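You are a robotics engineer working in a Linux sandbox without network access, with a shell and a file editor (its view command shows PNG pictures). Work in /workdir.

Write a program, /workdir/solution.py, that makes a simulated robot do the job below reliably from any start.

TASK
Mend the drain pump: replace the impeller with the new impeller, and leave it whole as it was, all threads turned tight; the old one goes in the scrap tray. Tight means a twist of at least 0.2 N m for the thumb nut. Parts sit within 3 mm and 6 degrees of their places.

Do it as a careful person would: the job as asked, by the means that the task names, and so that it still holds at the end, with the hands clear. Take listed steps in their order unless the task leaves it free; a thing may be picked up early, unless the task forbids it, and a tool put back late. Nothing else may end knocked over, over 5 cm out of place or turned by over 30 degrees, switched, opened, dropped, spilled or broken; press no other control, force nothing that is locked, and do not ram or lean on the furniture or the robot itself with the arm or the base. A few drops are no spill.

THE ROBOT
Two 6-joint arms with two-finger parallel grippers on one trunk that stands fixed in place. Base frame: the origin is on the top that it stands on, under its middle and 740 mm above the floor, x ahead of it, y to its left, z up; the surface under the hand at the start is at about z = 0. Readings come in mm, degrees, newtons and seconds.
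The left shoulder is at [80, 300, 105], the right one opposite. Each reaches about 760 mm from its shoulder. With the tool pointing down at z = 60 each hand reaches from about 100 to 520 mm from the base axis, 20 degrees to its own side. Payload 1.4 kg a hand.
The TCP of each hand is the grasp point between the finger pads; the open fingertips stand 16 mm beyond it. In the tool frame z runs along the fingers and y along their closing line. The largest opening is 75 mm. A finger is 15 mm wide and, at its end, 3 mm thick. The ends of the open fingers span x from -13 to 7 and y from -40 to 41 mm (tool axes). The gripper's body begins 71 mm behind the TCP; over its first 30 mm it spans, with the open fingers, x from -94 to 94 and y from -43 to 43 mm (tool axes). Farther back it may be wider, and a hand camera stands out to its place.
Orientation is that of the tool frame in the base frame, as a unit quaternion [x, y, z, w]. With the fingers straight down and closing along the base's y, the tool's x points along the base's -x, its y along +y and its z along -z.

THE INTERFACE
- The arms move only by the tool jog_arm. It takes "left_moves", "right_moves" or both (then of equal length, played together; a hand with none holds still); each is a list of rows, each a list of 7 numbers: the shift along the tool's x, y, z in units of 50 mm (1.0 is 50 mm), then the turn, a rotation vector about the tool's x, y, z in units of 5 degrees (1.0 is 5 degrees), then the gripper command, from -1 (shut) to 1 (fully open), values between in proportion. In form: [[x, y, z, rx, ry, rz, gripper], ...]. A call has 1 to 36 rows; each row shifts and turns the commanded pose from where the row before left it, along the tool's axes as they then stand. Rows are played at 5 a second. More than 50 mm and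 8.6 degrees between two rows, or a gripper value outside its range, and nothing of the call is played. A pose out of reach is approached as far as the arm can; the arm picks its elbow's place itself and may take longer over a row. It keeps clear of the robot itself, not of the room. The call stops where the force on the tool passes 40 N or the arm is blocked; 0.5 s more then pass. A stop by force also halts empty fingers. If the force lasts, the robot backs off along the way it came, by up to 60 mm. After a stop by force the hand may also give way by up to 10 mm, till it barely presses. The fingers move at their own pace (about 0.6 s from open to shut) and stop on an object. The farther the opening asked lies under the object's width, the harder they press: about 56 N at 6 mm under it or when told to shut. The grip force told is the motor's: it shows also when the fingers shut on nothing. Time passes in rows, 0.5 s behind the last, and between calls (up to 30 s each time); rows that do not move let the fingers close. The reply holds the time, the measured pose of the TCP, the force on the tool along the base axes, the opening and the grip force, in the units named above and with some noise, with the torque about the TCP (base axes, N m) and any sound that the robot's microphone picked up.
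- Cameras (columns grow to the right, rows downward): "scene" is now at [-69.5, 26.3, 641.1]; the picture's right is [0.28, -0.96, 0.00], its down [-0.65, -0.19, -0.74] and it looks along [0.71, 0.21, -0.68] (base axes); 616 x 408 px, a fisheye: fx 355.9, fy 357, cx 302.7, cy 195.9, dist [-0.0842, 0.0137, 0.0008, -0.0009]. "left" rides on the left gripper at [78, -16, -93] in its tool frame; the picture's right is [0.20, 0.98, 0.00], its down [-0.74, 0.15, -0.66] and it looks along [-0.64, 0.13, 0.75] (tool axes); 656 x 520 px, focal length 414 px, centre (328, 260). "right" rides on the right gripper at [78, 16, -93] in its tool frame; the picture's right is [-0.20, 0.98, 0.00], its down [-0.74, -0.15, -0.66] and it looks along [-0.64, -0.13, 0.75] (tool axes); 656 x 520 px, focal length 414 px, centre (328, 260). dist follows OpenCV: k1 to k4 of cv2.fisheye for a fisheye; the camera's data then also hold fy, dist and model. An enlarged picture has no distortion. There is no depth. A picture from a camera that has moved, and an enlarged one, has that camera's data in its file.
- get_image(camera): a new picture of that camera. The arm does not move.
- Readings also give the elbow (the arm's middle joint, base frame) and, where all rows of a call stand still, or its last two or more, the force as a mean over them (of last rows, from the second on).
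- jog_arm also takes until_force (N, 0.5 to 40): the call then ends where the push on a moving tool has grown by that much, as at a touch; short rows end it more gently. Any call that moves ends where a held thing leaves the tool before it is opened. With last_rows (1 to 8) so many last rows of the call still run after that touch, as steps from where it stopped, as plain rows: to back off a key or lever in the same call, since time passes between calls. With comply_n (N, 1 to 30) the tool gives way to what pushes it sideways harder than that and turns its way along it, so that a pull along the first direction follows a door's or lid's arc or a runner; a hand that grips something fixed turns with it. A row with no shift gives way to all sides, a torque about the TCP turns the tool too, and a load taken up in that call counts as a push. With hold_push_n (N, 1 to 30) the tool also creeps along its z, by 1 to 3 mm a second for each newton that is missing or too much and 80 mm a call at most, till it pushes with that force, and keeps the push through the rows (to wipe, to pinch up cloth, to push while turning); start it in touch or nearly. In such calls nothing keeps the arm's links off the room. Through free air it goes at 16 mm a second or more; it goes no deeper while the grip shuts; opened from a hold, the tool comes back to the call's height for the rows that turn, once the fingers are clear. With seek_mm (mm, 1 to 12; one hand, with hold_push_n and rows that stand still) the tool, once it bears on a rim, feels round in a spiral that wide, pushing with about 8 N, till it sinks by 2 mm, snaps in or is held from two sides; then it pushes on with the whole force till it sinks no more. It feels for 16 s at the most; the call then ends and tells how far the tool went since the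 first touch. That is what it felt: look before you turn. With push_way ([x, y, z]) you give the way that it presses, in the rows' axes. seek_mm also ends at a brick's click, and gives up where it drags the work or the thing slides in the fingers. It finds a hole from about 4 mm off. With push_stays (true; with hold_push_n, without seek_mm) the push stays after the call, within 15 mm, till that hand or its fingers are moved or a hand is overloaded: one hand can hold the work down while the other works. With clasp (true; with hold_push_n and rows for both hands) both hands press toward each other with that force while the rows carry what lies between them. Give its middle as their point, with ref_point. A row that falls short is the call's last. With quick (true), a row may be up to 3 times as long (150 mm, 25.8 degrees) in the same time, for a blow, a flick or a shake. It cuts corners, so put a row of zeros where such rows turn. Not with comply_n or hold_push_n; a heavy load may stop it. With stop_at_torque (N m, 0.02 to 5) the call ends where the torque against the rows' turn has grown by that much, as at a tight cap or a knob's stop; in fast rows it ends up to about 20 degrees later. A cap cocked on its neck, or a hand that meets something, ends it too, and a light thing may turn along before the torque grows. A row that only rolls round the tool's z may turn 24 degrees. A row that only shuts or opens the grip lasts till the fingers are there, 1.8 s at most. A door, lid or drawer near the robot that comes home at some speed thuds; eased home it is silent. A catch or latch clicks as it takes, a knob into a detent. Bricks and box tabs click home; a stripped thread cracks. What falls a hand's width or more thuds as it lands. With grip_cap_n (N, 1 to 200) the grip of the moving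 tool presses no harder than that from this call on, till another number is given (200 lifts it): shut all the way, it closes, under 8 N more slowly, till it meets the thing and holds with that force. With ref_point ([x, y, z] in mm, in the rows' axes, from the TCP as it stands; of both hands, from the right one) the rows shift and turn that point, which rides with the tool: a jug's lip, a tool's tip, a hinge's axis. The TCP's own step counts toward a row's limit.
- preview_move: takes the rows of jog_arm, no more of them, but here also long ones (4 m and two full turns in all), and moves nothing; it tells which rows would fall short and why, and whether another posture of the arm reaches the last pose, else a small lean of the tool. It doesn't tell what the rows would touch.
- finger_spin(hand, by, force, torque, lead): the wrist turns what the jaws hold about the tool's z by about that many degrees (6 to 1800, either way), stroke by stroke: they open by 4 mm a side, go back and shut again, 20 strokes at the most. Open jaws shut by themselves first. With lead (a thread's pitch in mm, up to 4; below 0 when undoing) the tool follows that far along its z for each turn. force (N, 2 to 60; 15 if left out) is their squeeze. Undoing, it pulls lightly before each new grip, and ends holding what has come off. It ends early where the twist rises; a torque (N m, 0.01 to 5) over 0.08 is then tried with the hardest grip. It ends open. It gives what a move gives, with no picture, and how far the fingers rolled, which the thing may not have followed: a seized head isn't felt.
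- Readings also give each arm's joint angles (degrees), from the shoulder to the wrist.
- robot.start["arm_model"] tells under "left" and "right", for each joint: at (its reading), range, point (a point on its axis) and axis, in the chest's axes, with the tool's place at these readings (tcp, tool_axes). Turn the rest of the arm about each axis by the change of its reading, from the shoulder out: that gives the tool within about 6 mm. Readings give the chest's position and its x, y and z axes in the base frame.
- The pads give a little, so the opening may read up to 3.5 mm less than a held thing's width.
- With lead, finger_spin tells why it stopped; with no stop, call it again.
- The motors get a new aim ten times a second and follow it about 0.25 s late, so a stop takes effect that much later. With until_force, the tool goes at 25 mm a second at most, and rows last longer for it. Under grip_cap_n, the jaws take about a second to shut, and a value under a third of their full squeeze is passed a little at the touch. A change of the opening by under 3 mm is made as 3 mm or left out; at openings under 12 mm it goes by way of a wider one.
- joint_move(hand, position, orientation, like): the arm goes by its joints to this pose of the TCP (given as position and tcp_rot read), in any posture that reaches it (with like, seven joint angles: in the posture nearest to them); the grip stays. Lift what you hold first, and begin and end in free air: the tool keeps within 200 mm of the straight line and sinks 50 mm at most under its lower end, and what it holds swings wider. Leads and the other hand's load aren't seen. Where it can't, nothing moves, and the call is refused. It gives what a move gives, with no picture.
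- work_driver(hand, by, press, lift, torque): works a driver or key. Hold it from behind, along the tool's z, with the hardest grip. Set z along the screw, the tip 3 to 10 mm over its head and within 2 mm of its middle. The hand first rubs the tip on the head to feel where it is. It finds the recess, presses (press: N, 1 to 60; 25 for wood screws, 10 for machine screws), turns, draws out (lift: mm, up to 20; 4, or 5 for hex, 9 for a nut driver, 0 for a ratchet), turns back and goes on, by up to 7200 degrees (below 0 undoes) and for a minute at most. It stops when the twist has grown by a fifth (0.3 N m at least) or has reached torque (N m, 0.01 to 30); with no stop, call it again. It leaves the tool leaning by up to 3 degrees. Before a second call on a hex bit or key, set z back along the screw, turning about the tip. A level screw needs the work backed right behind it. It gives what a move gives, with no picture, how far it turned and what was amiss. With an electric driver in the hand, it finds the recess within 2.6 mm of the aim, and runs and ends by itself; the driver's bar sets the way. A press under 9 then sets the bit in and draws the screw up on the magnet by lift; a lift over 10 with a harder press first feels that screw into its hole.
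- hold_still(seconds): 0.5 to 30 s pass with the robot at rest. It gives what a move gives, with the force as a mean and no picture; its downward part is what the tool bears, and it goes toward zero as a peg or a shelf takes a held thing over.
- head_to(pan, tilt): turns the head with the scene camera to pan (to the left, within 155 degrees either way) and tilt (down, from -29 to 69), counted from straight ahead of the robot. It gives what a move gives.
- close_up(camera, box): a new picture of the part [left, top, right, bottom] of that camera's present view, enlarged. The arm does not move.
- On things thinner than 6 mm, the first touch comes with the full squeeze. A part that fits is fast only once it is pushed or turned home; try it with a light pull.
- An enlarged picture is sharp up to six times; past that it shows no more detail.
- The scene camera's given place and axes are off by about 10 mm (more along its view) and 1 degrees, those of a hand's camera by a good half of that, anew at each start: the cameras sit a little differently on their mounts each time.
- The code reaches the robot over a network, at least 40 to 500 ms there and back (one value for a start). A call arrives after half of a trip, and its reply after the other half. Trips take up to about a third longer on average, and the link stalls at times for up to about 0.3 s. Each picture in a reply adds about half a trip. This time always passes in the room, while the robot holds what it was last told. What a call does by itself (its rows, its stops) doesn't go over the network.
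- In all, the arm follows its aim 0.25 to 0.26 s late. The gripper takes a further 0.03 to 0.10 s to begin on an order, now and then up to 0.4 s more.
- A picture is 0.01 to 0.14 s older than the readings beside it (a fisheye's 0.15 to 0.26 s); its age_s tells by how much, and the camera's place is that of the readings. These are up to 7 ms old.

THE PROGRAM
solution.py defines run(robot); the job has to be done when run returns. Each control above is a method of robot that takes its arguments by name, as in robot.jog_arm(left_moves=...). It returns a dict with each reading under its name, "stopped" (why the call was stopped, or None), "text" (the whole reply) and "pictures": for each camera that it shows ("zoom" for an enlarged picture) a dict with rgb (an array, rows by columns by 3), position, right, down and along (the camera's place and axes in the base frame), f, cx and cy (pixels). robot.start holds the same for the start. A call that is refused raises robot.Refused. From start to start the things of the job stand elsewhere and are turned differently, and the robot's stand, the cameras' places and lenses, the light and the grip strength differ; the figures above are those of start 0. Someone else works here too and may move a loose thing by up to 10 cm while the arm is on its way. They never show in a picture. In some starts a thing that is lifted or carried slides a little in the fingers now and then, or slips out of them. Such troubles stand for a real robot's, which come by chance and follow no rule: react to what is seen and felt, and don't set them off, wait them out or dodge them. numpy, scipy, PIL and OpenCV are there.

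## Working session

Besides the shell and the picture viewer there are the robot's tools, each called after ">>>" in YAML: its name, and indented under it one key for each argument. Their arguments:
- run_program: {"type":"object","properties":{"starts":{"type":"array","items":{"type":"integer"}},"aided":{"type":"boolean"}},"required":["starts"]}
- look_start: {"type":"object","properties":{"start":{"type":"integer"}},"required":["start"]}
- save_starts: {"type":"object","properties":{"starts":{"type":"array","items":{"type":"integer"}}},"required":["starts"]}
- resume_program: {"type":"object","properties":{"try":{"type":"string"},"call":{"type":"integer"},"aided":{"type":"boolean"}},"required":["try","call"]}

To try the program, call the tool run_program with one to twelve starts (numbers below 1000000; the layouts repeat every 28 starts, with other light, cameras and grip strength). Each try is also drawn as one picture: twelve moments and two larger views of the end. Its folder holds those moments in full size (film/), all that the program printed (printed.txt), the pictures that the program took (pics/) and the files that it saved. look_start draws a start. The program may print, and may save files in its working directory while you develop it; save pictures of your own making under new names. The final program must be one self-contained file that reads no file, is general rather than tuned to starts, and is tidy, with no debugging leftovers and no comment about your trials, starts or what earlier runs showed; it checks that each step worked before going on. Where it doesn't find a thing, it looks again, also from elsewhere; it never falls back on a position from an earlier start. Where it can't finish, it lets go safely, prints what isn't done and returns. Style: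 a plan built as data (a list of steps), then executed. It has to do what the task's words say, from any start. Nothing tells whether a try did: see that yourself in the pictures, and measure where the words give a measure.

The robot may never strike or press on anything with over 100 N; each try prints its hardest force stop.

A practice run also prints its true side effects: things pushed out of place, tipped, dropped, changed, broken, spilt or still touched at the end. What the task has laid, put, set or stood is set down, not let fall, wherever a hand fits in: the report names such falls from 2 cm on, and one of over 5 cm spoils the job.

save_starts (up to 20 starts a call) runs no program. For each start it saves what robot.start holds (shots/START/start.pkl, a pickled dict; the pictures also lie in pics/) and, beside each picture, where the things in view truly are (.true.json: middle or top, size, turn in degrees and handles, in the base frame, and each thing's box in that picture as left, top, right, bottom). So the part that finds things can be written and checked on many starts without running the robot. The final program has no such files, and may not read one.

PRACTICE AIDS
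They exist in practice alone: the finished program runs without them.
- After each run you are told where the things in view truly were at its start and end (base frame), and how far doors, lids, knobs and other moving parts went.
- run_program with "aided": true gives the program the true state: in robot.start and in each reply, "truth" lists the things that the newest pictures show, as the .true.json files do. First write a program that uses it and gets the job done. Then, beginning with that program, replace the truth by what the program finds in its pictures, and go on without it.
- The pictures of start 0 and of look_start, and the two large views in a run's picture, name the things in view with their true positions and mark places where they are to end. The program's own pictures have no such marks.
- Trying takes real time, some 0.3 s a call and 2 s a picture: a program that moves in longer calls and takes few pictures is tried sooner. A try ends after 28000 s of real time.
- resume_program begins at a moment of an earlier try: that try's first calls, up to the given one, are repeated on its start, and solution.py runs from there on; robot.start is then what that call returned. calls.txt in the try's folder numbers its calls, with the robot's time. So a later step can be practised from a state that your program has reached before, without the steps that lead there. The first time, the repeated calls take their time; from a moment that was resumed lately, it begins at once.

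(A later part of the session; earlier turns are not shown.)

```bash
cd /workdir && cat src/10_geometry.py src/20_shapes.py src/30_vision.py
```

```text
"""Mend the drain pump: swap its impeller, scrap the old one, and close it up tight.

Lengths are in mm and angles in degrees. A pose is a 4 x 4 matrix.
"""
from collections import namedtuple
from functools import lru_cache, partial
from itertools import product

import cv2
import numpy as np
from scipy.spatial.transform import Rotation


class Trouble(Exception):
    """A step did not work."""


# ---------------------------------------------------------------- geometry

def rx(angle):
    c, s = np.cos(np.radians(angle)), np.sin(np.radians(angle))
    return np.array([[1, 0, 0], [0, c, -s], [0, s, c]])


def ry(angle):
    c, s = np.cos(np.radians(angle)), np.sin(np.radians(angle))
    return np.array([[c, 0, s], [0, 1, 0], [-s, 0, c]])


def rz(angle):
    c, s = np.cos(np.radians(angle)), np.sin(np.radians(angle))
    return np.array([[c, -s, 0], [s, c, 0], [0, 0, 1]])


def frame(R=np.eye(3), p=(0, 0, 0)):
    T = np.eye(4)
    T[:3, :3], T[:3, 3] = R, p
    return T


def shift(x=0, y=0, z=0):
    return frame(p=(x, y, z))


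def inv(T):
    return frame(T[:3, :3].T, -T[:3, :3].T @ T[:3, 3])


def act(T, points):
    return np.asarray(points, float) @ T[:3, :3].T + T[:3, 3]


def twist(v):
    return frame(Rotation.from_rotvec(v[3:], degrees=True).as_matrix(), v[:3])


def untwist(T):
    return np.r_[T[:3, 3], Rotation.from_matrix(T[:3, :3]).as_rotvec(degrees=True)]


def norm(v, axis=None):
    return np.linalg.norm(v, axis=axis)


def wrap(angle, period=360):
    return (angle + period / 2) % period - period / 2


def heading(T):
    return np.degrees(np.arctan2(T[1, 0], T[0, 0]))


def lean(T):
    """The angle between a pose's z and the upright."""
    return np.degrees(np.arccos(np.clip(T[2, 2], -1, 1)))


def standing(xy, yaw=0, z=0):
    return frame(rz(yaw), (xy[0], xy[1], z))


def pointing_down(p, yaw, tilt=0):
    """A tool pose; with a tilt the fingers point away from the hand's camera."""
    return frame(rz(yaw) @ np.diag([-1., 1, -1]) @ ry(-tilt), p)


def between(A, B, mm, degrees=6):
    """Poses along the straight way from A to B, without A."""
    v = untwist(inv(A) @ B)
    n = int(np.ceil(max(norm(v[:3]) / mm, norm(v[3:]) / degrees, 1e-6)))
    return [A @ twist(v * (i + 1) / n) for i in range(n)]


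# -------------------------------------------------------------- kinematics

SIDE = {'left': 1, 'right': -1}
LIMITS = np.array([[-148, 173], [-88, 118], [2, 175], [-88, 88], [2, 178], [-118, 118]], float)
UPPER_ARM, FOREARM, FOREARM_BEND, WRIST = 264.0, 252.24, 13.76, 74.0
WRIST_TO_TCP = np.array([44.2, 0, 166.2])


def arm_root(side):
    return np.array([60., 300 * SIDE[side], 105])


def arm_chain(side, q):
    """The tool's pose, and the places of shoulder, elbow and both wrist joints."""
    s = SIDE[side]
    R = rz(-s * q[0])
    joints = [arm_root(side) + R @ [20, 0, 0]]
    links = (0, 0, UPPER_ARM), ry(-FOREARM_BEND) @ [0, 0, FOREARM], (0, 0, WRIST)
    for angle, link in zip(q[1:4], links):
        R = R @ ry(angle)
        joints.append(joints[-1] + R @ link)
    R = R @ rx(-s * (q[4] - 90)) @ rz(-s * q[5])
    return frame(R, joints[-1] + R @ WRIST_TO_TCP), np.array(joints)


def forward(side, q):
    return arm_chain(side, q)[0]


def inverse(side, T):
    """Joint angles for a tool pose; beyond reach, the elbow's angle is out of range."""
    s, R = SIDE[side], T[:3, :3]
    w = T[:3, 3] - R @ WRIST_TO_TCP - arm_root(side)
    swing = np.degrees(np.arctan2(w[1], w[0]))
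    R = rz(-swing) @ R
    yaw = np.degrees(np.arcsin(np.clip(-R[1, 2], -1, 1)))
    pitch = np.degrees(np.arctan2(R[0, 2], R[2, 2])) % 360
    R = rx(-yaw) @ ry(-pitch) @ R
    roll = np.degrees(np.arctan2(R[1, 0], R[0, 0]))
    out = np.hypot(w[0], w[1]) - 20 - WRIST * np.sin(np.radians(pitch))
    up = w[2] - WRIST * np.cos(np.radians(pitch))
    c = (out ** 2 + up ** 2 - UPPER_ARM ** 2 - FOREARM ** 2) / (2 * UPPER_ARM * FOREARM)
    bend = np.arccos(c) if abs(c) <= 1 else -1.
    shoulder = np.degrees(np.arctan2(out, up) - np.arctan2(FOREARM * np.sin(bend), UPPER_ARM + FOREARM * c))
    elbow = np.degrees(bend) + FOREARM_BEND
    return np.array([-s * swing, shoulder, elbow, pitch - shoulder - elbow, 90 - s * yaw, -s * roll])


def joint_room(q):
    """How far the nearest joint is from its end."""
    return min((q - LIMITS[:, 0]).min(), (LIMITS[:, 1] - q).min())


def joint_steps(a, b, degrees):
    n = int(abs(b - a).max() / degrees) + 1
    return [a + (b - a) * (i + 1) / n for i in range(n)]


# ------------------------------------------------------------------ shapes

Solid = namedtuple('Solid', 'round colour R centre half')
ROD_AXES = {'x': ry(90), 'y': rx(-90), 'z': np.eye(3)}


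def rod(colour, radius, low, high, at=(0, 0), axis='z'):
    centre = np.insert(np.array(at, float), 'xyz'.index(axis), (low + high) / 2)
    return Solid(True, colour, ROD_AXES[axis], centre, np.array([radius, radius, (high - low) / 2]))


def block(colour, x, y, z, R=np.eye(3)):
    spans = np.array([x, y, z], float)
    return Solid(False, colour, R, R @ spans.mean(1), (spans[:, 1] - spans[:, 0]) / 2)


def strut(a, b, radius):
    """A rod from one point to another."""
    way = np.subtract(b, a)
    R = rz(np.degrees(np.arctan2(way[1], way[0]))) @ ry(np.degrees(np.arccos(way[2] / norm(way))))
    return Solid(True, 'robot', R, np.add(a, b) / 2, np.array([radius, radius, norm(way) / 2]))


def both(size):
    return -size, size


def hole(radius, z, at=(0, 0)):
    return rod('black', radius, z, z + .05, at)


def moved(shape, T):
    return [s._replace(R=T[:3, :3] @ s.R, centre=act(T, s.centre)) for s in shape]


def grown(shape, mm):
    return [s._replace(half=s.half + mm) for s in shape]


def bounds(shape):
    """The lowest and highest x, y and z of a shape."""
    corners = np.array([s.centre + way * (abs(s.R) @ s.half) for s in shape for way in both(1)])
    return np.c_[corners.min(0), corners.max(0)]


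def impeller(colour):
    vanes = [block(colour, both(18.5), both(1), (0, 12), rz(angle)) for angle in (0, 60, 120)]
    return [rod(colour, 18.9, 0, 1.8), rod(colour, 7.2, 0, 23.8), *vanes]


# Each shape stands on z = 0, with the line of the pump's two studs along x.
STUD, STUD_TOP = 46, 138
BASE = [
    block('slate', both(75), both(49.9), (0, 4.5)),
    block('black', both(29.9), both(22.1), (4.5, 33)),
    block('copper', both(18), (22, 42.8), (8.7, 39.6)),
    rod('black', 17, 33, 52.5),
    rod('black', 32.9, 52.5, 59.1),
    block('black', both(55.2), both(10.1), (53.6, 58.7)),
    rod('orange', 29.1, 59.1, 64.1),
    hole(23.2, 64.1),
    rod('steel', 2.9, 64.1, 77.3),
    *[rod('steel', 4, 4.5, 6.2, (x, y)) for x in both(65.5) for y in both(40.2)],
    *[rod('steel', 2.6, 58.7, 137.1, (x, 0)) for x in both(STUD)]]
VOLUTE = [
    rod('grey', 27.9, 0, 30),
    block('grey', both(40), both(1.5), (0, 30)),
    rod('grey', 9.3, 0, 65.7, (18.5, 13.6), 'x'),
    *[rod('grey', 8, 0, 30, (x, 0)) for x in both(STUD)],
    *[hole(3.4, 30, (x, 0)) for x in both(STUD)],
    hole(9.2, 30)]
CHAMBER = [
    rod('blue', 27.6, 0, 26.1),
    block('blue', both(40), both(1.5), (0, 28.7)),
    rod('blue', 9.4, -67.5, 0, (-18.2, 14.2), 'x'),
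    rod('black', 20.4, 26.1, 29.9),
    block('black', both(2.8), both(17.8), (29.9, 33.4)),
    *[rod('blue', 8, 0, 29.9, (x, 0)) for x in both(STUD)],
    *[hole(3.4, 29.9, (x, 0)) for x in both(STUD)]]
NUT = [rod('brass', 12.7, 5.4, 15), rod('brass', 7.1, 0, 5.4), hole(3, 15)]
TRAY_FLOOR = 4
TRAY = [
    block('red', both(53), both(48), (0, TRAY_FLOOR)),
    *[rod('red', 6, 0, 21.5, (x, y)) for x in both(49) for y in both(44)],
    *[block('red', (52.5, 55), both(44), (0, 21.5), rz(angle)) for angle in (0, 180)],
    *[block('red', both(49), (47.5, 50), (0, 21.5), rz(angle)) for angle in (0, 180)]]
LEAFLET = [block('white', both(210), (0, 2), (0, 306), rx(-30)), block('white', both(210), (4, 193), (0, 2))]

# What the robot keeps its hands out of: the mast, its foot and the feet of the arms.
MAST = strut((33, 0, 0), (-188, 0, 600), 28)
STAND = [
    MAST,
    rod('robot', 60, -50, 70, (-8, 0)),
    *[rod('robot', 67, -50, 135, (60, y)) for y in both(300)],
    *[rod('robot', 52, y - 110, y + 110, (60, 25), 'y') for y in both(300)]]

# The outer front edge and the inner back edge of a finger; y counts from its pad.
FINGER_EDGES = (
    np.array([[5.4, 3.53, 14], [5.38, 4.59, 8], [5.4, 6.01, 0], [5.32, 7.45, -8], [5.62, 10.31, -16],
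              [5.56, 14.6, -26], [5.6, 18.75, -36], [5.54, 22.99, -46]]),
    np.array([[-9.17, .06, 14], [-21.84, .37, 0], [-34.64, 1.33, -14], [-47.53, 2.17, -28]]))


# ------------------------------------------------------------ keeping clear

class Obstacles:
    def __init__(self, solids):
        self.round, _, self.R, self.centre, self.half = (np.array(column) for column in zip(*solids))

    def gaps(self, balls):
        """How far each ball, given as x, y, z and radius, is from the nearest solid."""
        p = abs((balls[:, :3] - self.centre[:, None]) @ self.R)
        p[self.round, :, 0] = p[self.round, :, 1] = norm(p[self.round, :, :2], 2)
        d = p - self.half[:, None]
        d[self.round, :, 1] = -np.inf
        return (norm(np.maximum(d, 0), 2) + np.minimum(d.max(2), 0)).min(0) - balls[:, 3]


@lru_cache(None)
def hand_balls(side, opening):
    """Balls that fill a hand and its camera, in the tool's frame."""
    balls = [(x, y, -92, 22) for x in (-74, -44, -14) for y in both(22)]
    balls += [(-44, 0, -130, 45), (20, 0, -92, 22), (52, -10 * SIDE[side], -95, 22), (87, -18 * SIDE[side], -104, 24)]
    balls += [(x, y, -63, 6) for x in range(-100, 1, 20) for y in both(opening / 2 + 19)]
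    for z, thickness in (16, 3), (8, 5), (0, 6), (-10, 8), (-22, 12), (-36, 18), (-52, 24):
        back, r = -7 - .9 * (17 - z), thickness / 2
        balls += [(x, y, z, r) for x in np.linspace(back + r, 5.4 - r, int(2 - back / 14)) for y in both(opening / 2 + r)]
    return np.array(balls, float)


def arm_balls(side, q, hand):
    """The balls of a hand, followed by those of its arm, and the places of the arm's joints."""
    T, joints = arm_chain(side, q)
    along = np.array([.65, 1, 1.25, 1.5, 1.75, 2, 3])
    links = [np.interp(along, range(4), column) for column in joints.T]
    return np.r_[np.c_[act(T, hand[:, :3]), hand[:, 3]], np.c_[(*links, [40, 55, 42, 40, 40, 48, 42])]], joints


def arm_solids(side, q):
    T, joints = arm_chain(side, q)
    links = [strut(a + .15 * (a - b), b + .15 * (b - a), 48) for a, b in zip(joints[:-1], joints[1:])]
    return [*links, *moved([block('robot', (-105, 110), both(55), (-150, -60)),
                            block('robot', (-70, 6), both(60), (-60, 18))], T)]


# ------------------------------------------------ fitting shapes to pictures

Edges = namedtuple('Edges', 'points pixels normals weights')
Fit = namedtuple('Fit', 'pose cov score count')
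POOR_IN_SHADING = 'black', 'orange', 'red'


class Picture:
    """A picture without distortion. Poses given to it are in its camera's frame."""

    def __init__(self, data, scale=1):
        self.rgb = cv2.resize(data['rgb'], None, fx=scale, fy=scale, interpolation=cv2.INTER_AREA)
        self.f, self.centre = data['f'] * scale, np.array([data['cx'], data['cy']]) * scale - .5
        self.size = np.array(self.rgb.shape[1::-1])
        U, _, V = np.linalg.svd(np.c_[data['right'], data['down'], data['along']])
        self.camera = frame(U @ V, data['position'])
        self.hidden = np.zeros(self.rgb.shape[:2], np.uint8)
        root = np.sqrt(cv2.GaussianBlur(self.rgb.astype(np.float32), (0, 0), .7) + 8)
        grey = root.mean(2, keepdims=True)
        self.tones = np.concatenate([grey, 1.2 * (root - grey)], 2)
        self.ridge_maps = None

    def project(self, points):
        return points[..., :2] / np.maximum(points[..., 2:], 1) * self.f + self.centre

    def rays(self, pixels):
        return np.c_[(pixels - self.centre) / self.f, np.ones(len(pixels))]

    def hide(self, points, margin):
        """Leave the hull of these points out of all fits."""
        hull = cv2.convexHull(self.project(points).clip(-5000, 5000).astype(np.int32))
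        cv2.fillConvexPoly(self.hidden, hull, 1)
        cv2.polylines(self.hidden, [hull], True, 1, 2 * margin)

    def shows(self, pixels):
        inside = ((pixels > 4) & (pixels < self.size - 5)).all(1)
        u, v = pixels[inside].round().astype(int).T
        inside[inside] = self.hidden[v, u] == 0
        return inside

    def cast(self, bodies, pixels):
        """Depth, solid's number and face normal of the first thing under each pixel."""
        rays = self.rays(pixels)
        depth, which, normal = np.full(len(rays), 1e9), np.full(len(rays), -1), np.zeros((len(rays), 3))
        for k, (solid, T) in enumerate((s, T) for shape, T in bodies for s in shape):
            R = T[:3, :3] @ solid.R
            o, d = -(act(T, solid.centre) @ R) / solid.half, rays @ R / solid.half
            d[abs(d) < 1e-12] = 1e-12
            a, b = (-1 - o) / d, (1 - o) / d
            near, far = np.minimum(a, b), np.maximum(a, b)
            if solid.round:
                A, B = d[:, 0] ** 2 + d[:, 1] ** 2, d[:, :2] @ o[:2]
                D = B * B - A * (o[:2] @ o[:2] - 1)
                root = np.sqrt(np.maximum(D, 0))
                near[:, 0] = near[:, 1] = np.where(D > 0, (-B - root) / A, 1e9)
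                far[:, 0] = far[:, 1] = (root - B) / A
            t = near.max(1)
            hit = np.flatnonzero((t < far.min(1)) & (t > 0) & (t < depth))
            face = near[hit].argmax(1)
            n = np.eye(3)[face] * -np.sign(d[hit])
            if solid.round:
                n = np.where(face[:, None] < 2, (o + t[hit, None] * d[hit]) * [1, 1, 0], n)
            depth[hit], which[hit], normal[hit] = t[hit], k, n @ R.T
        return depth, which, normal

    def across(self, T, points, tangents):
        """Pixels and edge normals of points, and whether their edge is seen from its side."""
        seen = act(T, points)
        pixels = self.project(seen)
        step = self.project(act(T, points + .1 * tangents)) - pixels
        length = norm(step, 1) + 1e-9
        return pixels, step[:, ::-1] * [1, -1] / length[:, None], (seen[:, 2] > 20) & (length * seen[:, 2] > .02 * self.f)

    def edges(self, shape, T, others=(), gap=3.5):
        """The edges of a shape that should show, every few pixels."""
        step = gap * norm(act(T, shape[0].centre)) / self.f
        lines = [outline(solid, inv(T)[:3, 3], step) for solid in shape]
        points, tangents = (np.vstack(part) for part in zip(*lines))
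        owner = np.repeat(np.arange(len(shape)), [len(p) for p, _ in lines])
        pixels, normals, ok = self.across(T, points, tangents)
        ok &= self.shows(pixels)
        points, owner, pixels, normals = points[ok], owner[ok], pixels[ok], normals[ok]
        bodies = [(shape, T), *others]
        beside = pixels + np.array([-2.5, -.3, .3, 2.5])[:, None, None] * normals
        depth, which, face = self.cast(bodies, beside.reshape(-1, 2))
        depth, which, face = depth.reshape(4, -1), which.reshape(4, -1), face.reshape(4, -1, 3)
        colour = np.array([s.colour for body in bodies for s in body[0]] + [''])[which]
        crease = ((face[:-1] * face[1:]).sum(2) < .6) & (which[:-1] >= 0) & (which[1:] >= 0) & (colour[1:] != 'red')
        contrast = colour[:-1] != colour[1:]
        ok = (which[1:3] == owner).any(0) & (depth[1:3].min(0) > act(T, points)[:, 2] - 2.5)
        ok &= ~(crease | contrast)[::2].any(0)
        ok &= contrast[1] | ((crease[1] | (abs(depth[1] - depth[2]) > 4)) & ~np.isin(colour[1], POOR_IN_SHADING))
        return Edges(points[ok], pixels[ok], normals[ok], np.where(contrast[1], 1, .5)[ok])

    def match(self, edges, reach):
        """For each edge point the nearest strong change of tone across it, and its strength."""
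        steps = np.arange(-reach - 2, reach + 2.01, .5)
        along, profile = edges.normals[:, ::-1] * [1, -1], 0
        for k in (-1.2, 0, 1.2):
            at = ((edges.pixels + k * along)[:, None] + steps[:, None] * edges.normals[:, None]).astype(np.float32)
            profile = profile + cv2.remap(self.tones, at, None, cv2.INTER_LINEAR, borderMode=cv2.BORDER_REPLICATE) / 3
        change, steps = norm(profile[:, 4:] - profile[:, :-4], 2), steps[3:-3]
        before, here, after = change[:, :-2], change[:, 1:-1], change[:, 2:]
        merit = ((here >= after) & (here > before)) * np.minimum(here, 2) * np.exp(-.5 * (steps / (.8 * reach)) ** 2)
        best = np.arange(len(merit)), merit.argmax(1)
        a, b, c = before[best], here[best], after[best]
        offset = steps[best[1]] + .25 * np.clip((a - c) / np.minimum(a - 2 * b + c, -1e-6), -1, 1)
        return edges.pixels + offset[:, None] * edges.normals, (merit[best] > 0) * np.clip((b - .25) / .75, 0, 1)

    def ridges(self):
        """Half-size maps of edge strength, for eight directions."""
        if self.ridge_maps is None:
            soft = cv2.GaussianBlur(self.tones, (0, 0), 1.2)
            gx, gy = cv2.Sobel(soft, -1, 1, 0) / 8, cv2.Sobel(soft, -1, 0, 1) / 8
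            maps = []
            for angle in np.arange(8) * np.pi / 8:
                c, s = np.float32([np.cos(angle), np.sin(angle)])
                m = np.clip(norm(gx * c + gy * s, 2) - 1.5 * norm(gy * c - gx * s, 2), 0, .35) * (self.hidden == 0)
                m = cv2.GaussianBlur(cv2.dilate(m, np.ones((3, 3))), (0, 0), 1.5)[::2, ::2]
                maps.append(m - .7 * cv2.blur(m, (15, 15)))
            self.ridge_maps = np.array(maps)
        return self.ridge_maps

    def slide(self, edges, T, reach, scales):
        """Votes and poses, got by sliding and scaling the edges over the picture."""
        k, pad = int(reach / 2), 40
        maps = np.pad(self.ridges(), ((0, 0), (k + pad, k + pad), (k + pad, k + pad)))
        way = np.round(np.arctan2(edges.normals[:, 1], edges.normals[:, 0]) / np.pi * 8).astype(int) % 8
        middle = act(T, edges.points.mean(0))
        for scale in scales:
            scaled = frame(p=middle * (1 / scale - 1)) @ T
            at = (self.project(act(scaled, edges.points)) / 2).round().astype(int) + pad
            at = at.clip(0, np.array(maps.shape[:0:-1]) - 2 * k - 1)
            votes = sum(w * maps[a, v:v + 2 * k + 1, u:u + 2 * k + 1] for (u, v), a, w in zip(at, way, edges.weights))
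            v, u = np.unravel_index(votes.argmax(), votes.shape)
            step = np.array([u - k, v - k]) * 2 * middle[2] / scale / self.f
            yield votes.max() / np.sqrt(edges.weights.sum()), shift(*step) @ scaled

    def refine(self, edges_at, expected, cov, T, reaches):
        """Pull a pose onto the picture's edges; cov tells how far it may be from the expected one."""
        trust = np.linalg.inv(cov)
        for reach in reaches:
            edges = edges_at(T)
            if len(edges.points) < 12:
                return Fit(expected, cov, 0, 0)
            goals, strength = self.match(edges, reach)
            strength = strength * edges.weights
            for _ in range(4):
                seen = act(T, edges.points)
                miss = ((goals - self.project(seen)) * edges.normals).sum(1)
                slope = np.c_[edges.normals, -(edges.normals * seen[:, :2]).sum(1) / seen[:, 2]]
                slope = slope * (self.f / seen[:, 2:]) @ T[:3, :3]
                J = np.c_[slope, np.radians(np.cross(edges.points, slope))]
                w = strength / (1 + (miss / max(.6, reach / 3)) ** 2) ** 2 / 3
                H = J.T @ (J * w[:, None]) + trust
                T = T @ twist(np.linalg.solve(H, J.T @ (w * miss) - trust @ untwist(inv(expected) @ T)))
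        return Fit(T, np.linalg.inv(H), (strength * (abs(miss) < 1)).sum() / edges.weights.sum(), len(miss))

    def fit(self, edges_at, expected, cov, wide=0, scales=(.89, .925, .96, 1, 1.04, 1.08, 1.12), turns=(np.eye(3),)):
        """The best pose near the expected one, or within so many pixels of it at one of these turns."""
        slid = []
        for guess in [expected @ frame(turn) for turn in turns if wide]:
            edges = edges_at(guess)
            if len(edges.points) >= 12:
                slid += [(votes, guess, T) for votes, T in self.slide(edges, guess, wide, scales)]
        starts = [(0, expected, expected), *sorted(slid, key=lambda start: -start[0])[:4]]
        return max((self.refine(edges_at, guess, cov, T, (10, 8, 6, 4, 3, 2)) for _, guess, T in starts),
                   key=lambda fit: fit.score)


def outline(solid, eye, step):
    """Points and tangents on a solid's edges and silhouettes."""
    points, tangents = [], []

    def line(through, axis):
        n = max(1, int(2 * solid.half[axis] / step))
        row = np.tile(np.array(through, float), (n, 1))
        row[:, axis] = (np.arange(n) + .5) / n * 2 - 1
        points.append(row)
        tangents.append(np.tile(np.eye(3)[axis], (n, 1)))

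    if solid.round:
        a = np.linspace(0, 2 * np.pi, max(10, int(2 * np.pi * solid.half[0] / step)), endpoint=False)
        for end in both(1):
            points.append(np.c_[np.cos(a), np.sin(a), np.full(len(a), end)])
            tangents.append(np.c_[-np.sin(a), np.cos(a), 0 * a])
        x, y, _ = (eye - solid.centre) @ solid.R / solid.half
        if np.hypot(x, y) > 1:
            for a in np.arctan2(y, x) + np.array(both(np.arccos(1 / np.hypot(x, y)))):
                line((np.cos(a), np.sin(a), 0), 2)
    else:
        for axis in range(3):
            for u in both(1):
                for v in both(1):
                    line(np.insert([u, v], axis, 0), axis)
    return np.vstack(points) * solid.half @ solid.R.T + solid.centre, np.vstack(tangents) @ solid.R.T


def finger_edges(picture, T, width):
    """The silhouettes of both fingers, as their own camera sees them."""
    points, tangents = [], []
    for side in both(1):
        for line in FINGER_EDGES:
            line = (line + [0, width / 2, 0]) * [1, side, 1]
            for a, b in zip(line[:-1], line[1:]):
                n = int(abs(a[2] - b[2]) / 1.5)
                points.append(a + (np.arange(n)[:, None] + .5) / n * (b - a))
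                tangents.append(np.tile((b - a) / norm(b - a), (n, 1)))
    points = np.vstack(points)
    pixels, normals, ok = picture.across(T, points, np.vstack(tangents))
    ok &= picture.shows(pixels) & ((points[:, 0] > 0) | (np.sign(points[:, 1]) * inv(T)[1, 3] < width / 2 - 6))
    return Edges(points[ok], pixels[ok], normals[ok], np.ones(ok.sum()))


def hide_gripper(picture, T, width):
    tip = [[5.4, 0, 17], [-7, 0, 17], [5.4, 3, 17], [5.4, 7.5, -8], [5.4, 0, -8], [-29, 1, -8]]
    root = [[5.4, 7.5, -8], [5.4, 0, -8], [-29, 1, -8], [5.5, 26, -52], [5.5, 26, -70], [5.5, 2, -70], [-78, 4, -60]]
    for side in both(1):
        for hull in (tip, root):
            picture.hide(act(T, (np.array(hull) + [0, width / 2, 0]) * [1, side, 1]), 4)
    picture.hide(act(T, [[x, y, z] for x in (-100, 4) for y in both(62) for z in (-57, -75)]), 4)


def spread(*deviations):
    return np.diag(np.square(np.array(deviations, float)))
```

```bash
cd /workdir && cat src/40_arm.py src/50_things.py src/60_bench.py
```

```text
# --------------------------------------------------------------------- arms

OPEN = 75
STIFFNESS = np.radians([80, 80, 80, 10, 10, 10])  # N m a degree
FRICTION = np.array([.3, .6, .55, .6, .5, .4])  # how far a joint stays behind its aim
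PLAY = np.array([.13, 0, 0, .03, .07, .03])  # how far a link stays behind its motor


class Arm:
    """One soft arm. Its true joint angles are its readings plus offsets that its camera keeps up to date."""

    def __init__(self, robot, side):
        self.robot, self.side, self.opening = robot, side, OPEN
        self.offsets, self.doubt = np.zeros(6), spread(1.2, 1.5, 1.5, 2.5, 2, 2.5)
        self.q, self.play, self.heard = None, np.zeros(6), ''
        self.note(robot.start)
        self.command = forward(side, self.q)
        self.mount = inv(self.command) @ Picture(robot.start['pictures'][side]).camera
        self.eye = self.mount

    def note(self, reply):
        R = Rotation.from_quat(reply[self.side + '_tcp_rot']).as_matrix()
        q = inverse(self.side, frame(R, reply[self.side + '_position']))
        if self.q is not None:
            play = np.clip(self.play + q - self.q, -PLAY, PLAY)
            self.offsets, self.play = self.offsets + self.play - play, play
            self.doubt = self.doubt + spread(.5, .6, .6, .7, .6, .7) * min(1, .03 + norm(q - self.q) / 40)
        self.q, self.width, self.angles = q, reply[self.side + '_width'], list(reply[self.side + '_joint angles'])
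        self.moment = np.array(reply[self.side + '_moment'])
        self.heard += str(reply.get('heard', ''))
        return reply

    @property
    def pose(self):
        return forward(self.side, self.q + self.offsets)

    def joints(self, T):
        """The readings at which the tool truly has this pose."""
        return inverse(self.side, T) - self.offsets

    def slopes(self):
        """How the tool shifts and turns, along the base's axes, with each joint."""
        R, T = self.pose[:3, :3], self.pose
        steps = [untwist(inv(T) @ forward(self.side, self.q + self.offsets + .01 * e)) / .01 for e in np.eye(6)]
        return np.array([np.r_[R @ step[:3], R @ step[3:]] for step in steps]).T

    def rows(self, aims, mm=45, degrees=8.3):
        rows, grip = [], float(np.clip(self.opening / OPEN * 2 - 1, -1, 1))
        for aim in aims:
            for T in between(self.command, aim, mm, degrees):
                rows.append([*(untwist(inv(self.command) @ T) / [50, 50, 50, 5, 5, 5]).tolist(), grip])
                self.command = T
        return rows

    def jog(self, rows, **options):
        """Play rows. Returns False if a stop that was asked for cut them short."""
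        for i in range(0, len(rows), 36):
            reply = self.note(self.robot.jog_arm(**{self.side + '_moves': rows[i:i + 36]}, **options))
            if reply['stopped'] or 'out of reach' in reply['text']:
                self.resume_command()
                if 'stop_at_torque' in options and reply['stopped']:
                    return False
                raise Trouble(f"the {self.side} arm was stopped ({reply['stopped'] or 'out of reach'})")
        return True

    def aim(self, q):
        return forward(self.side, np.clip(q, LIMITS[:, 0] + .3, LIMITS[:, 1] - .3))

    def follow(self, path, wait=0, **options):
        """Go through joint readings, leading each joint by what its friction holds back."""
        aims = [self.aim(q + FRICTION * np.clip((q - last) / .35, -1, 1)) for last, q in zip([self.q, *path], path)]
        sizes = (60, 25) if options.get('quick') else ()
        return self.jog(self.rows([self.command] * wait + aims, *sizes), **options)

    def swing(self, q):
        self.follow(joint_steps(self.q, q, 5))

    def line(self, T, mm=15):
        """Move the tool straight to a pose, by so many mm a row."""
        self.follow([self.joints(P) for P in between(self.pose, T, mm)])

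    def miss(self, T):
        """How far the tool's place and heading are from a pose, by parts and in all."""
        miss = np.r_[(T - self.pose)[:3, 3], wrap(heading(T) - heading(self.pose))]
        return miss, norm(miss * [1, 1, .4, .7])

    def nudge(self, T, mm):
        """Correct a small miss to within so many mm. Friction holds the joints that are not needed."""
        used, lead = [0, 1, 3, 5], np.zeros(6)
        for _ in range(4):
            miss, far = self.miss(T)
            if far < mm:
                break
            step = np.zeros(6)
            step[used] = np.linalg.solve(self.slopes()[[0, 1, 2, 5]][:, used], miss)
            way = np.sign(step) * (abs(step) > np.array([.11, .3, 1, .13, 1, .8]) * mm)
            lead = np.where(way == np.sign(lead), lead + way * .15, .7 * way * FRICTION)
            self.jog(self.rows([self.aim(self.q + step + lead)]))

    def raised(self, T, mm):
        """A pose, raised by the shoulder alone; along that way the tool does not stray."""
        return forward(self.side, inverse(self.side, T) + np.eye(6)[1] * mm / self.slopes()[2, 1])

    def lower(self, T, beyond=20):
        """Go down toward a pose until the tool stays behind its aim. Returns its height over the pose."""
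        aim, lags = self.pose[2, 3] - T[2, 3], [3]
        while aim > -beyond and lags[-1] < np.median(lags) + 4:
            aim -= 10 if aim > 16 and len(lags) > 3 else 4
            self.follow([self.joints(shift(z=aim) @ T)])
            lags.append(self.pose[2, 3] - T[2, 3] - aim)
        return self.pose[2, 3] - T[2, 3]

    def pull(self, most):
        """Aim ever higher, by so many mm at most. Tells whether the tool came along."""
        start = self.pose
        for aim in range(9, most + 1, 5):
            self.follow([self.joints(shift(z=aim) @ start)])
            if self.pose[2, 3] - start[2, 3] > aim / 3:
                return True
        self.relax()
        return False

    def press(self, T, force):
        """Bear straight down with so many newtons on something that holds the tool at this pose."""
        torques = -force * np.degrees(self.slopes()[2]) / 1000
        self.jog(self.rows([self.aim(self.joints(T) + torques / STIFFNESS)], 6, 2))

    def relax(self):
        """Stop pressing on whatever the tool touches."""
        self.jog(self.rows([self.aim(self.q)]))

    def fingers(self, opening):
        self.opening = opening
        self.jog(self.rows([self.command]))

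    def grip(self, thing):
        self.fingers(max(thing.grasp.width - 10, 0))
        if not self.holds(thing):
            raise Trouble(f'the fingers did not get hold of the {thing.name}')

    def holds(self, thing):
        return -5 < self.width - thing.grasp.width < 4

    def resume_command(self):
        """Make the commanded pose known again, after a call that moved it by itself."""
        self.command = self.aim(self.q)
        self.note(self.robot.joint_move(
            hand=self.side, like=self.angles, position=self.command[:3, 3].tolist(),
            orientation=Rotation.from_matrix(self.command[:3, :3]).as_quat().tolist()))

    def look(self, lens=np.asarray):
        data = self.robot.get_image(camera=self.side)['pictures'][self.side]
        picture = Picture(dict(data, rgb=lens(data['rgb'])))
        picture.camera = self.pose @ self.eye
        hide_gripper(picture, inv(self.eye), self.width)
        return picture

    def find_eye(self):
        """Measure where the camera sits on the hand, from the fingers in its picture."""
        picture = Picture(self.robot.get_image(camera=self.side)['pictures'][self.side])
        fit = picture.fit(lambda T: finger_edges(picture, T, self.width), inv(self.mount),
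                          spread(8, 8, 8, .4, .4, .4), 70, np.arange(.84, 1.19, .03))
        if fit.score > .7:
            self.eye = inv(fit.pose)
        return fit.score > .7

    def sight(self, picture, shape, place, others=(), wide=0, slack=np.zeros((6, 6))):
        """Correct the joint offsets by a shape, and its place as far as slack allows. Returns the fit and the place."""
        def view(offsets):
            return inv(forward(self.side, self.q + offsets) @ self.eye) @ place
        expected = view(self.offsets)
        J = np.array([untwist(inv(expected) @ view(self.offsets + .01 * e)) / .01 for e in np.eye(6)]).T
        prior = J @ self.doubt @ J.T + slack
        fit = picture.fit(lambda T: picture.edges(shape, T, others), expected, prior, wide)
        if fit.score > .5:
            place = place @ twist(slack @ np.linalg.solve(prior, untwist(inv(expected) @ fit.pose)))
            picture.camera = place @ inv(fit.pose)
            self.offsets = inverse(self.side, picture.camera @ inv(self.eye)) - self.q
            gain = np.linalg.solve(prior, J @ self.doubt).T
            self.doubt = self.doubt - gain @ (prior - fit.cov) @ gain.T
        return fit, place


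# ------------------------------------------------------------------- things

# The height of the fingertips over a thing's foot, its width there, the opening to come with,
# the tool's headings from which it can be held, and how far the arm may strain to pull it off.
Grasp = namedtuple('Grasp', 'tips width opening turns pull')
ALL_ROUND = range(0, 360, 10)

# Where a part belongs on the pump, how far over that place it meets its stud or shaft,
# how far over it it stays when let go, and whether it has to be pressed home.
Seat = namedtuple('Seat', 'pose meets stays pressed')

# The patch of colour that gives a thing away, and a lens through which its outline shows best.
Cue = namedtuple('Cue', 'rgb height radius alone lens', defaults=[1.6, np.asarray])


def log_colour(rgb):
    """Brightness, red over green and blue over green."""
    return np.log(np.add(rgb, 12.)) @ [[1 / 3, 1, 0], [1 / 3, -1, -1], [1 / 3, 0, 1]]


def only_red(rgb):
    return np.uint8(255 * np.clip(5 * log_colour(rgb)[..., [1, 1, 1]] - 1.6, 0, 1))


def without_print(rgb):
    return cv2.morphologyEx(rgb, cv2.MORPH_CLOSE, np.ones((5, 5)))


class Thing:
    """A thing that stands on the table, sits on the pump or is held by an arm."""

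    def __init__(self, name, shape, cue, period=360, grasp=None, seat=None):
        self.name, self.shape, self.cue, self.period, self.grasp, self.seat = name, shape, cue, period, grasp, seat
        self.box = bounds([solid for solid in shape if bounds([solid])[2, 1] > 10])
        self.radius = abs(bounds(shape)[:2]).max()
        self.on = self.at = self.last_seen = None
        self.not_at = []

    def put(self, at, on=None):
        self.at, self.on = at, on

    def lose(self):
        self.last_seen = self.pose
        self.put(None)

    @property
    def pose(self):
        return self.on.pose @ self.at if self.on else self.at

    @property
    def rise(self):
        """How high a part on the pump sits over its seat."""
        return self.at[2, 3] - self.seat.pose[2, 3]

    def tool(self, yaw, tilt):
        """The tool's pose for holding the thing, in the thing's frame."""
        T = pointing_down((0, 0, 0), yaw, tilt)
        pad, tip = act(T, (-4, 0, 12)), act(T, [(5.4, 0, 18), (-7, 0, 18)])[:, 2].min()
        return shift(-pad[0], -pad[1], self.grasp.tips - tip) @ T

    def balls(self):
        """Points all over the thing's box, in the frame of what carries it."""
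        grid = list(product(*(np.linspace(low, high, 3) for low, high in self.box)))
        return np.c_[act(self.at, grid), np.zeros(len(grid))]


def the_things():
    blue, white = (20, 45, 97), (140, 145, 145)
    nut = NUT, Cue((186, 165, 70), 12, 12), 10, Grasp(4.5, 25.4, 42, ALL_ROUND, 14)
    body = Grasp(7, 55.5, OPEN, (0, 180), 40)
    hub = Grasp(13.5, 14.4, 32, ALL_ROUND, 60)
    shaft = Seat(shift(z=64), 15, 0, True)
    things = [
        Thing('pump', BASE, Cue(blue, 115, 28)),
        Thing('scrap tray', TRAY, Cue((100, 26, 28), 10, 45, lens=only_red), 180),
        Thing('leaflet', LEAFLET, Cue(white, 100, 150, 0, without_print), 120),
        Thing('new impeller', impeller('white'), Cue(white, 10, 17), 60, hub, shaft),
        Thing('old impeller', impeller('brown'), Cue((95, 75, 50), 10, 17), 60, hub, shaft),
        Thing('volute', VOLUTE, Cue((115, 120, 125), 22, 28), 360, body, Seat(shift(z=65), 73, 0, False)),
        Thing('lint chamber', CHAMBER, Cue(blue, 22, 28), 360, body, Seat(shift(z=95), 43, 0, False)),
        Thing('first thumb nut', *nut, Seat(shift(-STUD, 0, 125), 13, 5.5, False)),
        Thing('second thumb nut', *nut, Seat(shift(STUD, 0, 125), 13, 5.5, False))]
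    return {thing.name: thing for thing in things}


# -------------------------------------------------------------- looking round

class View:
    """A whole picture of any camera, in which to look for things on the table."""

    def __init__(self, robot, name, pose=None):
        self.robot, self.name = robot, name
        self.data = robot.get_image(camera=name)['pictures'][name]
        self.camera = Picture(self.data).camera if pose is None else pose
        self.size = np.array(self.data['rgb'].shape[1::-1])

    def pixels(self, points):
        data, p = self.data, act(inv(self.camera), points)
        off = norm(p[..., :2], -1) + 1e-9
        angle = np.minimum(np.arctan2(off, p[..., 2]), 1.3)
        far = angle * np.polyval([*data['dist'][::-1], 1], angle ** 2) if 'dist' in data else np.tan(angle)
        return p[..., :2] * (far / off)[..., None] * [data['f'], data.get('fy', data['f'])] + [data['cx'], data['cy']]

    def spots(self, cue, known):
        """The places, likeliest first, where a colour stands out; known solids count for little."""
        covered = np.zeros(self.size[::-1], np.uint8)
        for solid in known:
            hull = cv2.convexHull(self.pixels(outline(solid, self.camera[:3, 3], 20)[0]).astype(np.int32))
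            cv2.fillConvexPoly(covered, hull, 1)
        wanted = log_colour(cue.rgb)
        tolerance = np.array([.7, *[.13 + .3 * norm(wanted[1:])] * 2])
        like = np.exp(-np.square((log_colour(self.data['rgb']) - wanted) / tolerance).sum(2))
        like *= 1 - .85 * cv2.dilate(covered, np.ones((13, 13)))
        step = max(cue.radius / 5, 3)
        x, y = np.meshgrid(np.arange(-350, 600, step), np.arange(-600, 600, step))
        points = np.dstack([x, y, np.full_like(x, cue.height)])
        like = cv2.remap(like.astype(np.float32), self.pixels(points).astype(np.float32) - .5, None, cv2.INTER_LINEAR)
        patch, around = (cv2.GaussianBlur(like, (0, 0), size * cue.radius / step, borderType=cv2.BORDER_CONSTANT)
                         for size in (.6, 1.8))
        merit = patch - cue.alone * around
        peaks = (merit == cv2.dilate(merit, np.ones((7, 7)))) & (merit > .015)
        return points[peaks][np.argsort(-merit[peaks])]

    def close_up(self, point, radius):
        half = min(radius / norm(point - self.camera[:3, 3]) * self.data['f'], self.size.min() / 2)
        middle = self.pixels(point).clip(half, self.size - half)
        box = [int(value) for value in (*(middle - half), *(middle + half))]
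        return self.robot.close_up(camera=self.name, box=box)['pictures']['zoom']

    def examine(self, thing, shape, spot, known):
        """The score and the place of a shape that stands on the table near a spot."""
        data, eye = self.close_up(spot, thing.radius + 40 + thing.cue.radius), self.camera[:3, 3]
        data = dict(data, rgb=thing.cue.lens(data['rgb']))
        others, away = [(known, inv(self.camera))], spot - eye
        place = standing(spot, np.degrees(np.arctan2(away[1], away[0])) - 90)
        rough = Picture(data, min(1, 70 * norm(away) / thing.radius / data['f']))
        for picture, reach, scales, turns in (
                (rough, 40 + thing.cue.radius, (1,), np.arange(-thing.period / 2, thing.period / 2, 10)),
                (Picture(data), 8 + thing.radius / 8, (.975, 1, 1.025), np.arange(0, thing.period / 2 + 1, 90))):
            fit = picture.fit(lambda T: picture.edges(shape, T, others), inv(self.camera) @ place,
                              spread(25, 25, 15, 2, 2, 10), reach * picture.f / norm(away), scales, map(rz, turns))
            T = self.camera @ fit.pose
            place = standing(eye + (T[:3, 3] - eye) * eye[2] / (eye[2] - T[2, 3]), heading(T))
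        return fit.score * (fit.count > 40), place


# ------------------------------------------------- the bench, and ways over it

OVER_TABLE, OVER_PUMP = 55, STUD_TOP + 12
TILTS = -25, -15, -5, 5, 10, 15, 20, 25, 30, 35
TOO_NEAR, WELL_CLEAR = 4, 20
LEAFLET_DOUBT = 12


def cramp(room):
    """What it costs to work with so many mm of room."""
    return np.exp(-max(room, TOO_NEAR) / 8) + (room < TOO_NEAR) * (10 + min(TOO_NEAR - room, 50) / 10)


class Bench:
    """What is known of the arms and the things, and the planning that goes by it."""

    def __init__(self, robot):
        self.robot, self.things = robot, the_things()
        self.arms = [Arm(robot, side) for side in SIDE]
        self.pump, self.head_error = self.things['pump'], np.eye(4)
        self.setbacks, self.chance = 0, np.random.default_rng(0)
        self.table_end = max(arm.pose[0, 3] for arm in self.arms)
        for part in self.things.values():
            if part.seat and part.name != 'new impeller':
                part.put(part.seat.pose, self.pump)

    def other(self, arm):
        return self.arms[arm is self.arms[0]]

    def carried(self, carrier):
        return [thing for thing in self.things.values() if thing.on is carrier]

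    def whole(self, thing, without=None):
        """A thing's shape with the parts that sit on it."""
        return sum((moved(part.shape, part.at) for part in self.carried(thing) if part is not without), thing.shape)

    def solids(self, without=None):
        return [solid for thing in self.carried(None) if thing.at is not None and thing is not without
                for solid in moved(self.whole(thing, without), thing.at)]

    def whim(self):
        """A random cost, so that a choice that led to a setback isn't simply made again."""
        return .3 * self.setbacks * self.chance.random()

    def clearance(self, arm, opening, solids, floor, other_q, load=()):
        """A function of an arm's readings: how far it is from the robot and from the solids that top a floor."""
        leaflet = self.things['leaflet']
        if leaflet.at is not None:
            solids = solids + moved(grown(LEAFLET[:1], LEAFLET_DOUBT), leaflet.at)
        hand = np.vstack([hand_balls(arm.side, round(opening)), *(thing.balls() for thing in load)])
        robot = Obstacles(STAND + arm_solids(self.other(arm).side, other_q))
        room = Obstacles([rod('table', 2000, -200, -100), *(s for s in solids if bounds([s])[2, 1] > floor)])

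        def clear(q):
            balls, joints = arm_balls(arm.side, q, hand)
            own = Obstacles([strut(*joints[:2], 47)]).gaps(balls[:len(hand)])
            true_balls = arm_balls(arm.side, q + arm.offsets, hand)[0]
            return min(own.min() + TOO_NEAR, robot.gaps(balls).min() + TOO_NEAR, room.gaps(true_balls).min())
        return clear

    def way_clearance(self, arm, other_q):
        solids = [rod('table', 2000, -100, 35), *self.solids()]
        if self.pump.at is not None:
            solids += moved([block('studs', both(STUD + 8), both(28), (0, STUD_TOP))], self.pump.at)
        return self.clearance(arm, max(arm.opening, arm.width), solids, 34, other_q, self.carried(arm))

    def resting(self, arm):
        """Readings that put an arm out of the way."""
        clear = self.way_clearance(arm, self.other(arm).q)
        swings = SIDE[arm.side] * np.array([30, 45, 15, 60, 0])
        options = [inverse(arm.side, pointing_down(arm_root(arm.side) + rz(a) @ [190, 0, 45], a, 10)) for a in swings]
        return max(options, key=lambda q: min(clear(q), 1.5 * WELL_CLEAR))

    def over_pump(self, place):
        return (abs(act(inv(self.pump.at), place[:3, 3])[:2]) < [75, 50]).all()

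    def lift(self, place):
        """How far a thing has to rise from a place before it can travel."""
        return (OVER_PUMP if self.over_pump(place) else OVER_TABLE) - place[2, 3]

    def room_at(self, arm, thing, place, heights=None):
        """A function of the tool's pose on a thing: the room for coming down to it at this place."""
        clear = self.clearance(arm, thing.grasp.opening, self.solids(thing), place[2, 3] + thing.grasp.tips + 1,
                               self.resting(self.other(arm)))

        def room(tool):
            path = [arm.joints(shift(z=z) @ place @ tool) for z in heights or np.linspace(0, self.lift(place), 3)]
            free = 4 * (min(map(joint_room, path)) - 2.5)
            return free if free < 0 else min(free, *map(clear, path))
        return room

    def choose_grasp(self, thing, goal, spins):
        """The arm and the tool's pose that best take a thing and, if it can be done, also bring it to its goal."""
        options = []
        for arm in self.arms:
            here, there = self.room_at(arm, thing, thing.pose), spins and self.room_at(arm, thing, goal)
            far = sum(norm((T[:3, 3] - arm_root(arm.side))[:2]) ** 2 for T in (thing.pose, goal)) / 1e6
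            for tilt in TILTS:
                arriving = lru_cache(None)(lambda yaw: cramp(there(thing.tool(yaw, tilt))))
                for yaw in thing.grasp.turns:
                    tool = thing.tool(yaw, tilt)
                    room = here(tool)
                    if room > TOO_NEAR / 2:
                        cost = 2 * cramp(room) + min((arriving((yaw + spin) % 360) for spin in spins), default=0)
                        roll = arm.joints(thing.pose @ tool)[5]
                        options.append((cost + far + ((tilt - 12) / 45) ** 2 + (roll / 400) ** 2 + self.whim(), arm, tool))
        if not options:
            raise Trouble(f'no hand can get at the {thing.name}')
        return min(options, key=lambda option: option[0])[1:]

    def choose_spin(self, thing, goal, spins):
        """The room for bringing a held thing to its goal, and the goal's best turn for that."""
        room, arm = self.room_at(thing.on, thing, goal), thing.on
        options = [(room(frame(rz(spin)) @ inv(thing.at)), goal @ frame(rz(spin))) for spin in spins]
        return min(options, key=lambda o: cramp(o[0]) + (arm.joints(o[1] @ inv(thing.at))[5] / 400) ** 2 + self.whim())

    def choose_spot(self, thing, near):
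        """A free place on the table for a held thing, not far from a point."""
        arm, root = thing.on, arm_root(thing.on.side)
        spots = np.array(list(product(np.arange(110, self.table_end - 25, 20), range(-390, 391, 20), [8], [thing.radius])))
        free = Obstacles(self.solids(thing) + STAND).gaps(spots)
        reach = norm(spots[:, :2] - root[:2], 1)
        costs = 6 * np.maximum(60 - free, 0) + norm(spots[:, :2] - near[:2], 1) + 3 * np.maximum(abs(reach - 280) - 80, 0)
        options = []
        for i in np.argsort(costs)[:150:3]:
            room, place = self.choose_spin(thing, standing(spots[i]), range(0, 360, 30))
            options.append((costs[i] / 200 + cramp(room), place))
            if room > WELL_CLEAR:
                break
        return min(options, key=lambda option: option[0])[1]

    def choose_strokes(self, nut):
        """The arm, its tilt and the widest range of headings in which it can turn a nut on its stud."""
        options = []
        for arm, tilt in product(self.arms, (5, 10, 15)):
            seat = self.pump.at @ nut.seat.pose
            room, way = self.room_at(arm, nut, seat, [2]), act(inv(seat), arm_root(arm.side))
            yaws = np.degrees(np.arctan2(-way[1], -way[0])) + np.arange(-105, 106, 7.5)
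            good = np.array([room(nut.tool(yaw, tilt)) > 8 + 3 * self.setbacks for yaw in yaws])
            run = max(np.split(yaws, np.flatnonzero(np.diff(good)) + 1)[int(not good[0])::2], key=len, default=[0])
            options.append((run[-1] - run[0] - 2 * abs(tilt - 10) - norm(way[:2]) / 5, arm, tilt, run[0], run[-1]))
        _, arm, tilt, first, last = max(options, key=lambda option: option[0])
        if last - first < 45:
            raise Trouble(f'no hand can turn the {nut.name}')
        return arm, tilt, first, last

    def choose_lookout(self, arm, point):
        """Readings at which an arm's camera looks at a point from a safe distance, or None."""
        clear = self.way_clearance(arm, self.resting(self.other(arm)))
        poses = [pointing_down([*point[:2], z] - rz(yaw) @ [far, 0, 0], yaw, tilt)
                 for yaw in range(0, 360, 15) for far, tilt in ((150, 10), (210, 10), (210, 25)) for z in (140, 170)]
        options = [q for q in map(arm.joints, poses) if joint_room(q) > 4 and abs(q[0]) < 100]
        best = max(options, key=lambda q: min(clear(q), 50) - abs(q - arm.q).max() / 10, default=None)
        return best if best is not None and clear(best) > WELL_CLEAR else None

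    def route(self, arm, goal):
        """Readings through which an arm gets to a goal, well clear of everything once it is away from both ends."""
        clear, start = self.way_clearance(arm, self.other(arm).q), arm.q
        ends = [(q, clear(q) - 2) for q in (start, goal)]

        def free(a, b):
            steps = joint_steps(a, b, 2)
            return all(clear(q) >= min(WELL_CLEAR, *(room + abs(q - end).max() / 2 for end, room in ends))
                       for q in steps[::5] + steps)

        def length(vias):
            return sum(norm((b - a) * [2, 2, 2, 1, 1, .5]) for a, b in zip([start, *vias], [*vias, goal]))

        if free(start, goal):
            return [goal]
        vias = [start + (goal - start) * self.chance.choice([0, .5, 1]) + self.chance.normal(0, size, 6) * [1, 1, 1, 1, .2, 1]
                for size in np.linspace(4, 30, 200 * (1 + self.setbacks))]
        vias = sorted((q for q in vias if joint_room(q) > 3 and clear(q) > WELL_CLEAR), key=lambda q: length([q]))
        firsts, lasts = [], []
        for q in vias:
            leaves, arrives = free(start, q), free(q, goal)
            if leaves and arrives:
                return [q, goal]
            firsts += [q] * leaves
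            lasts += [q] * arrives
        for a, b in sorted(product(firsts, lasts), key=length)[:300]:
            if free(a, b):
                return [a, b, goal]
        raise Trouble(f'the {arm.side} arm has no clear way')
```

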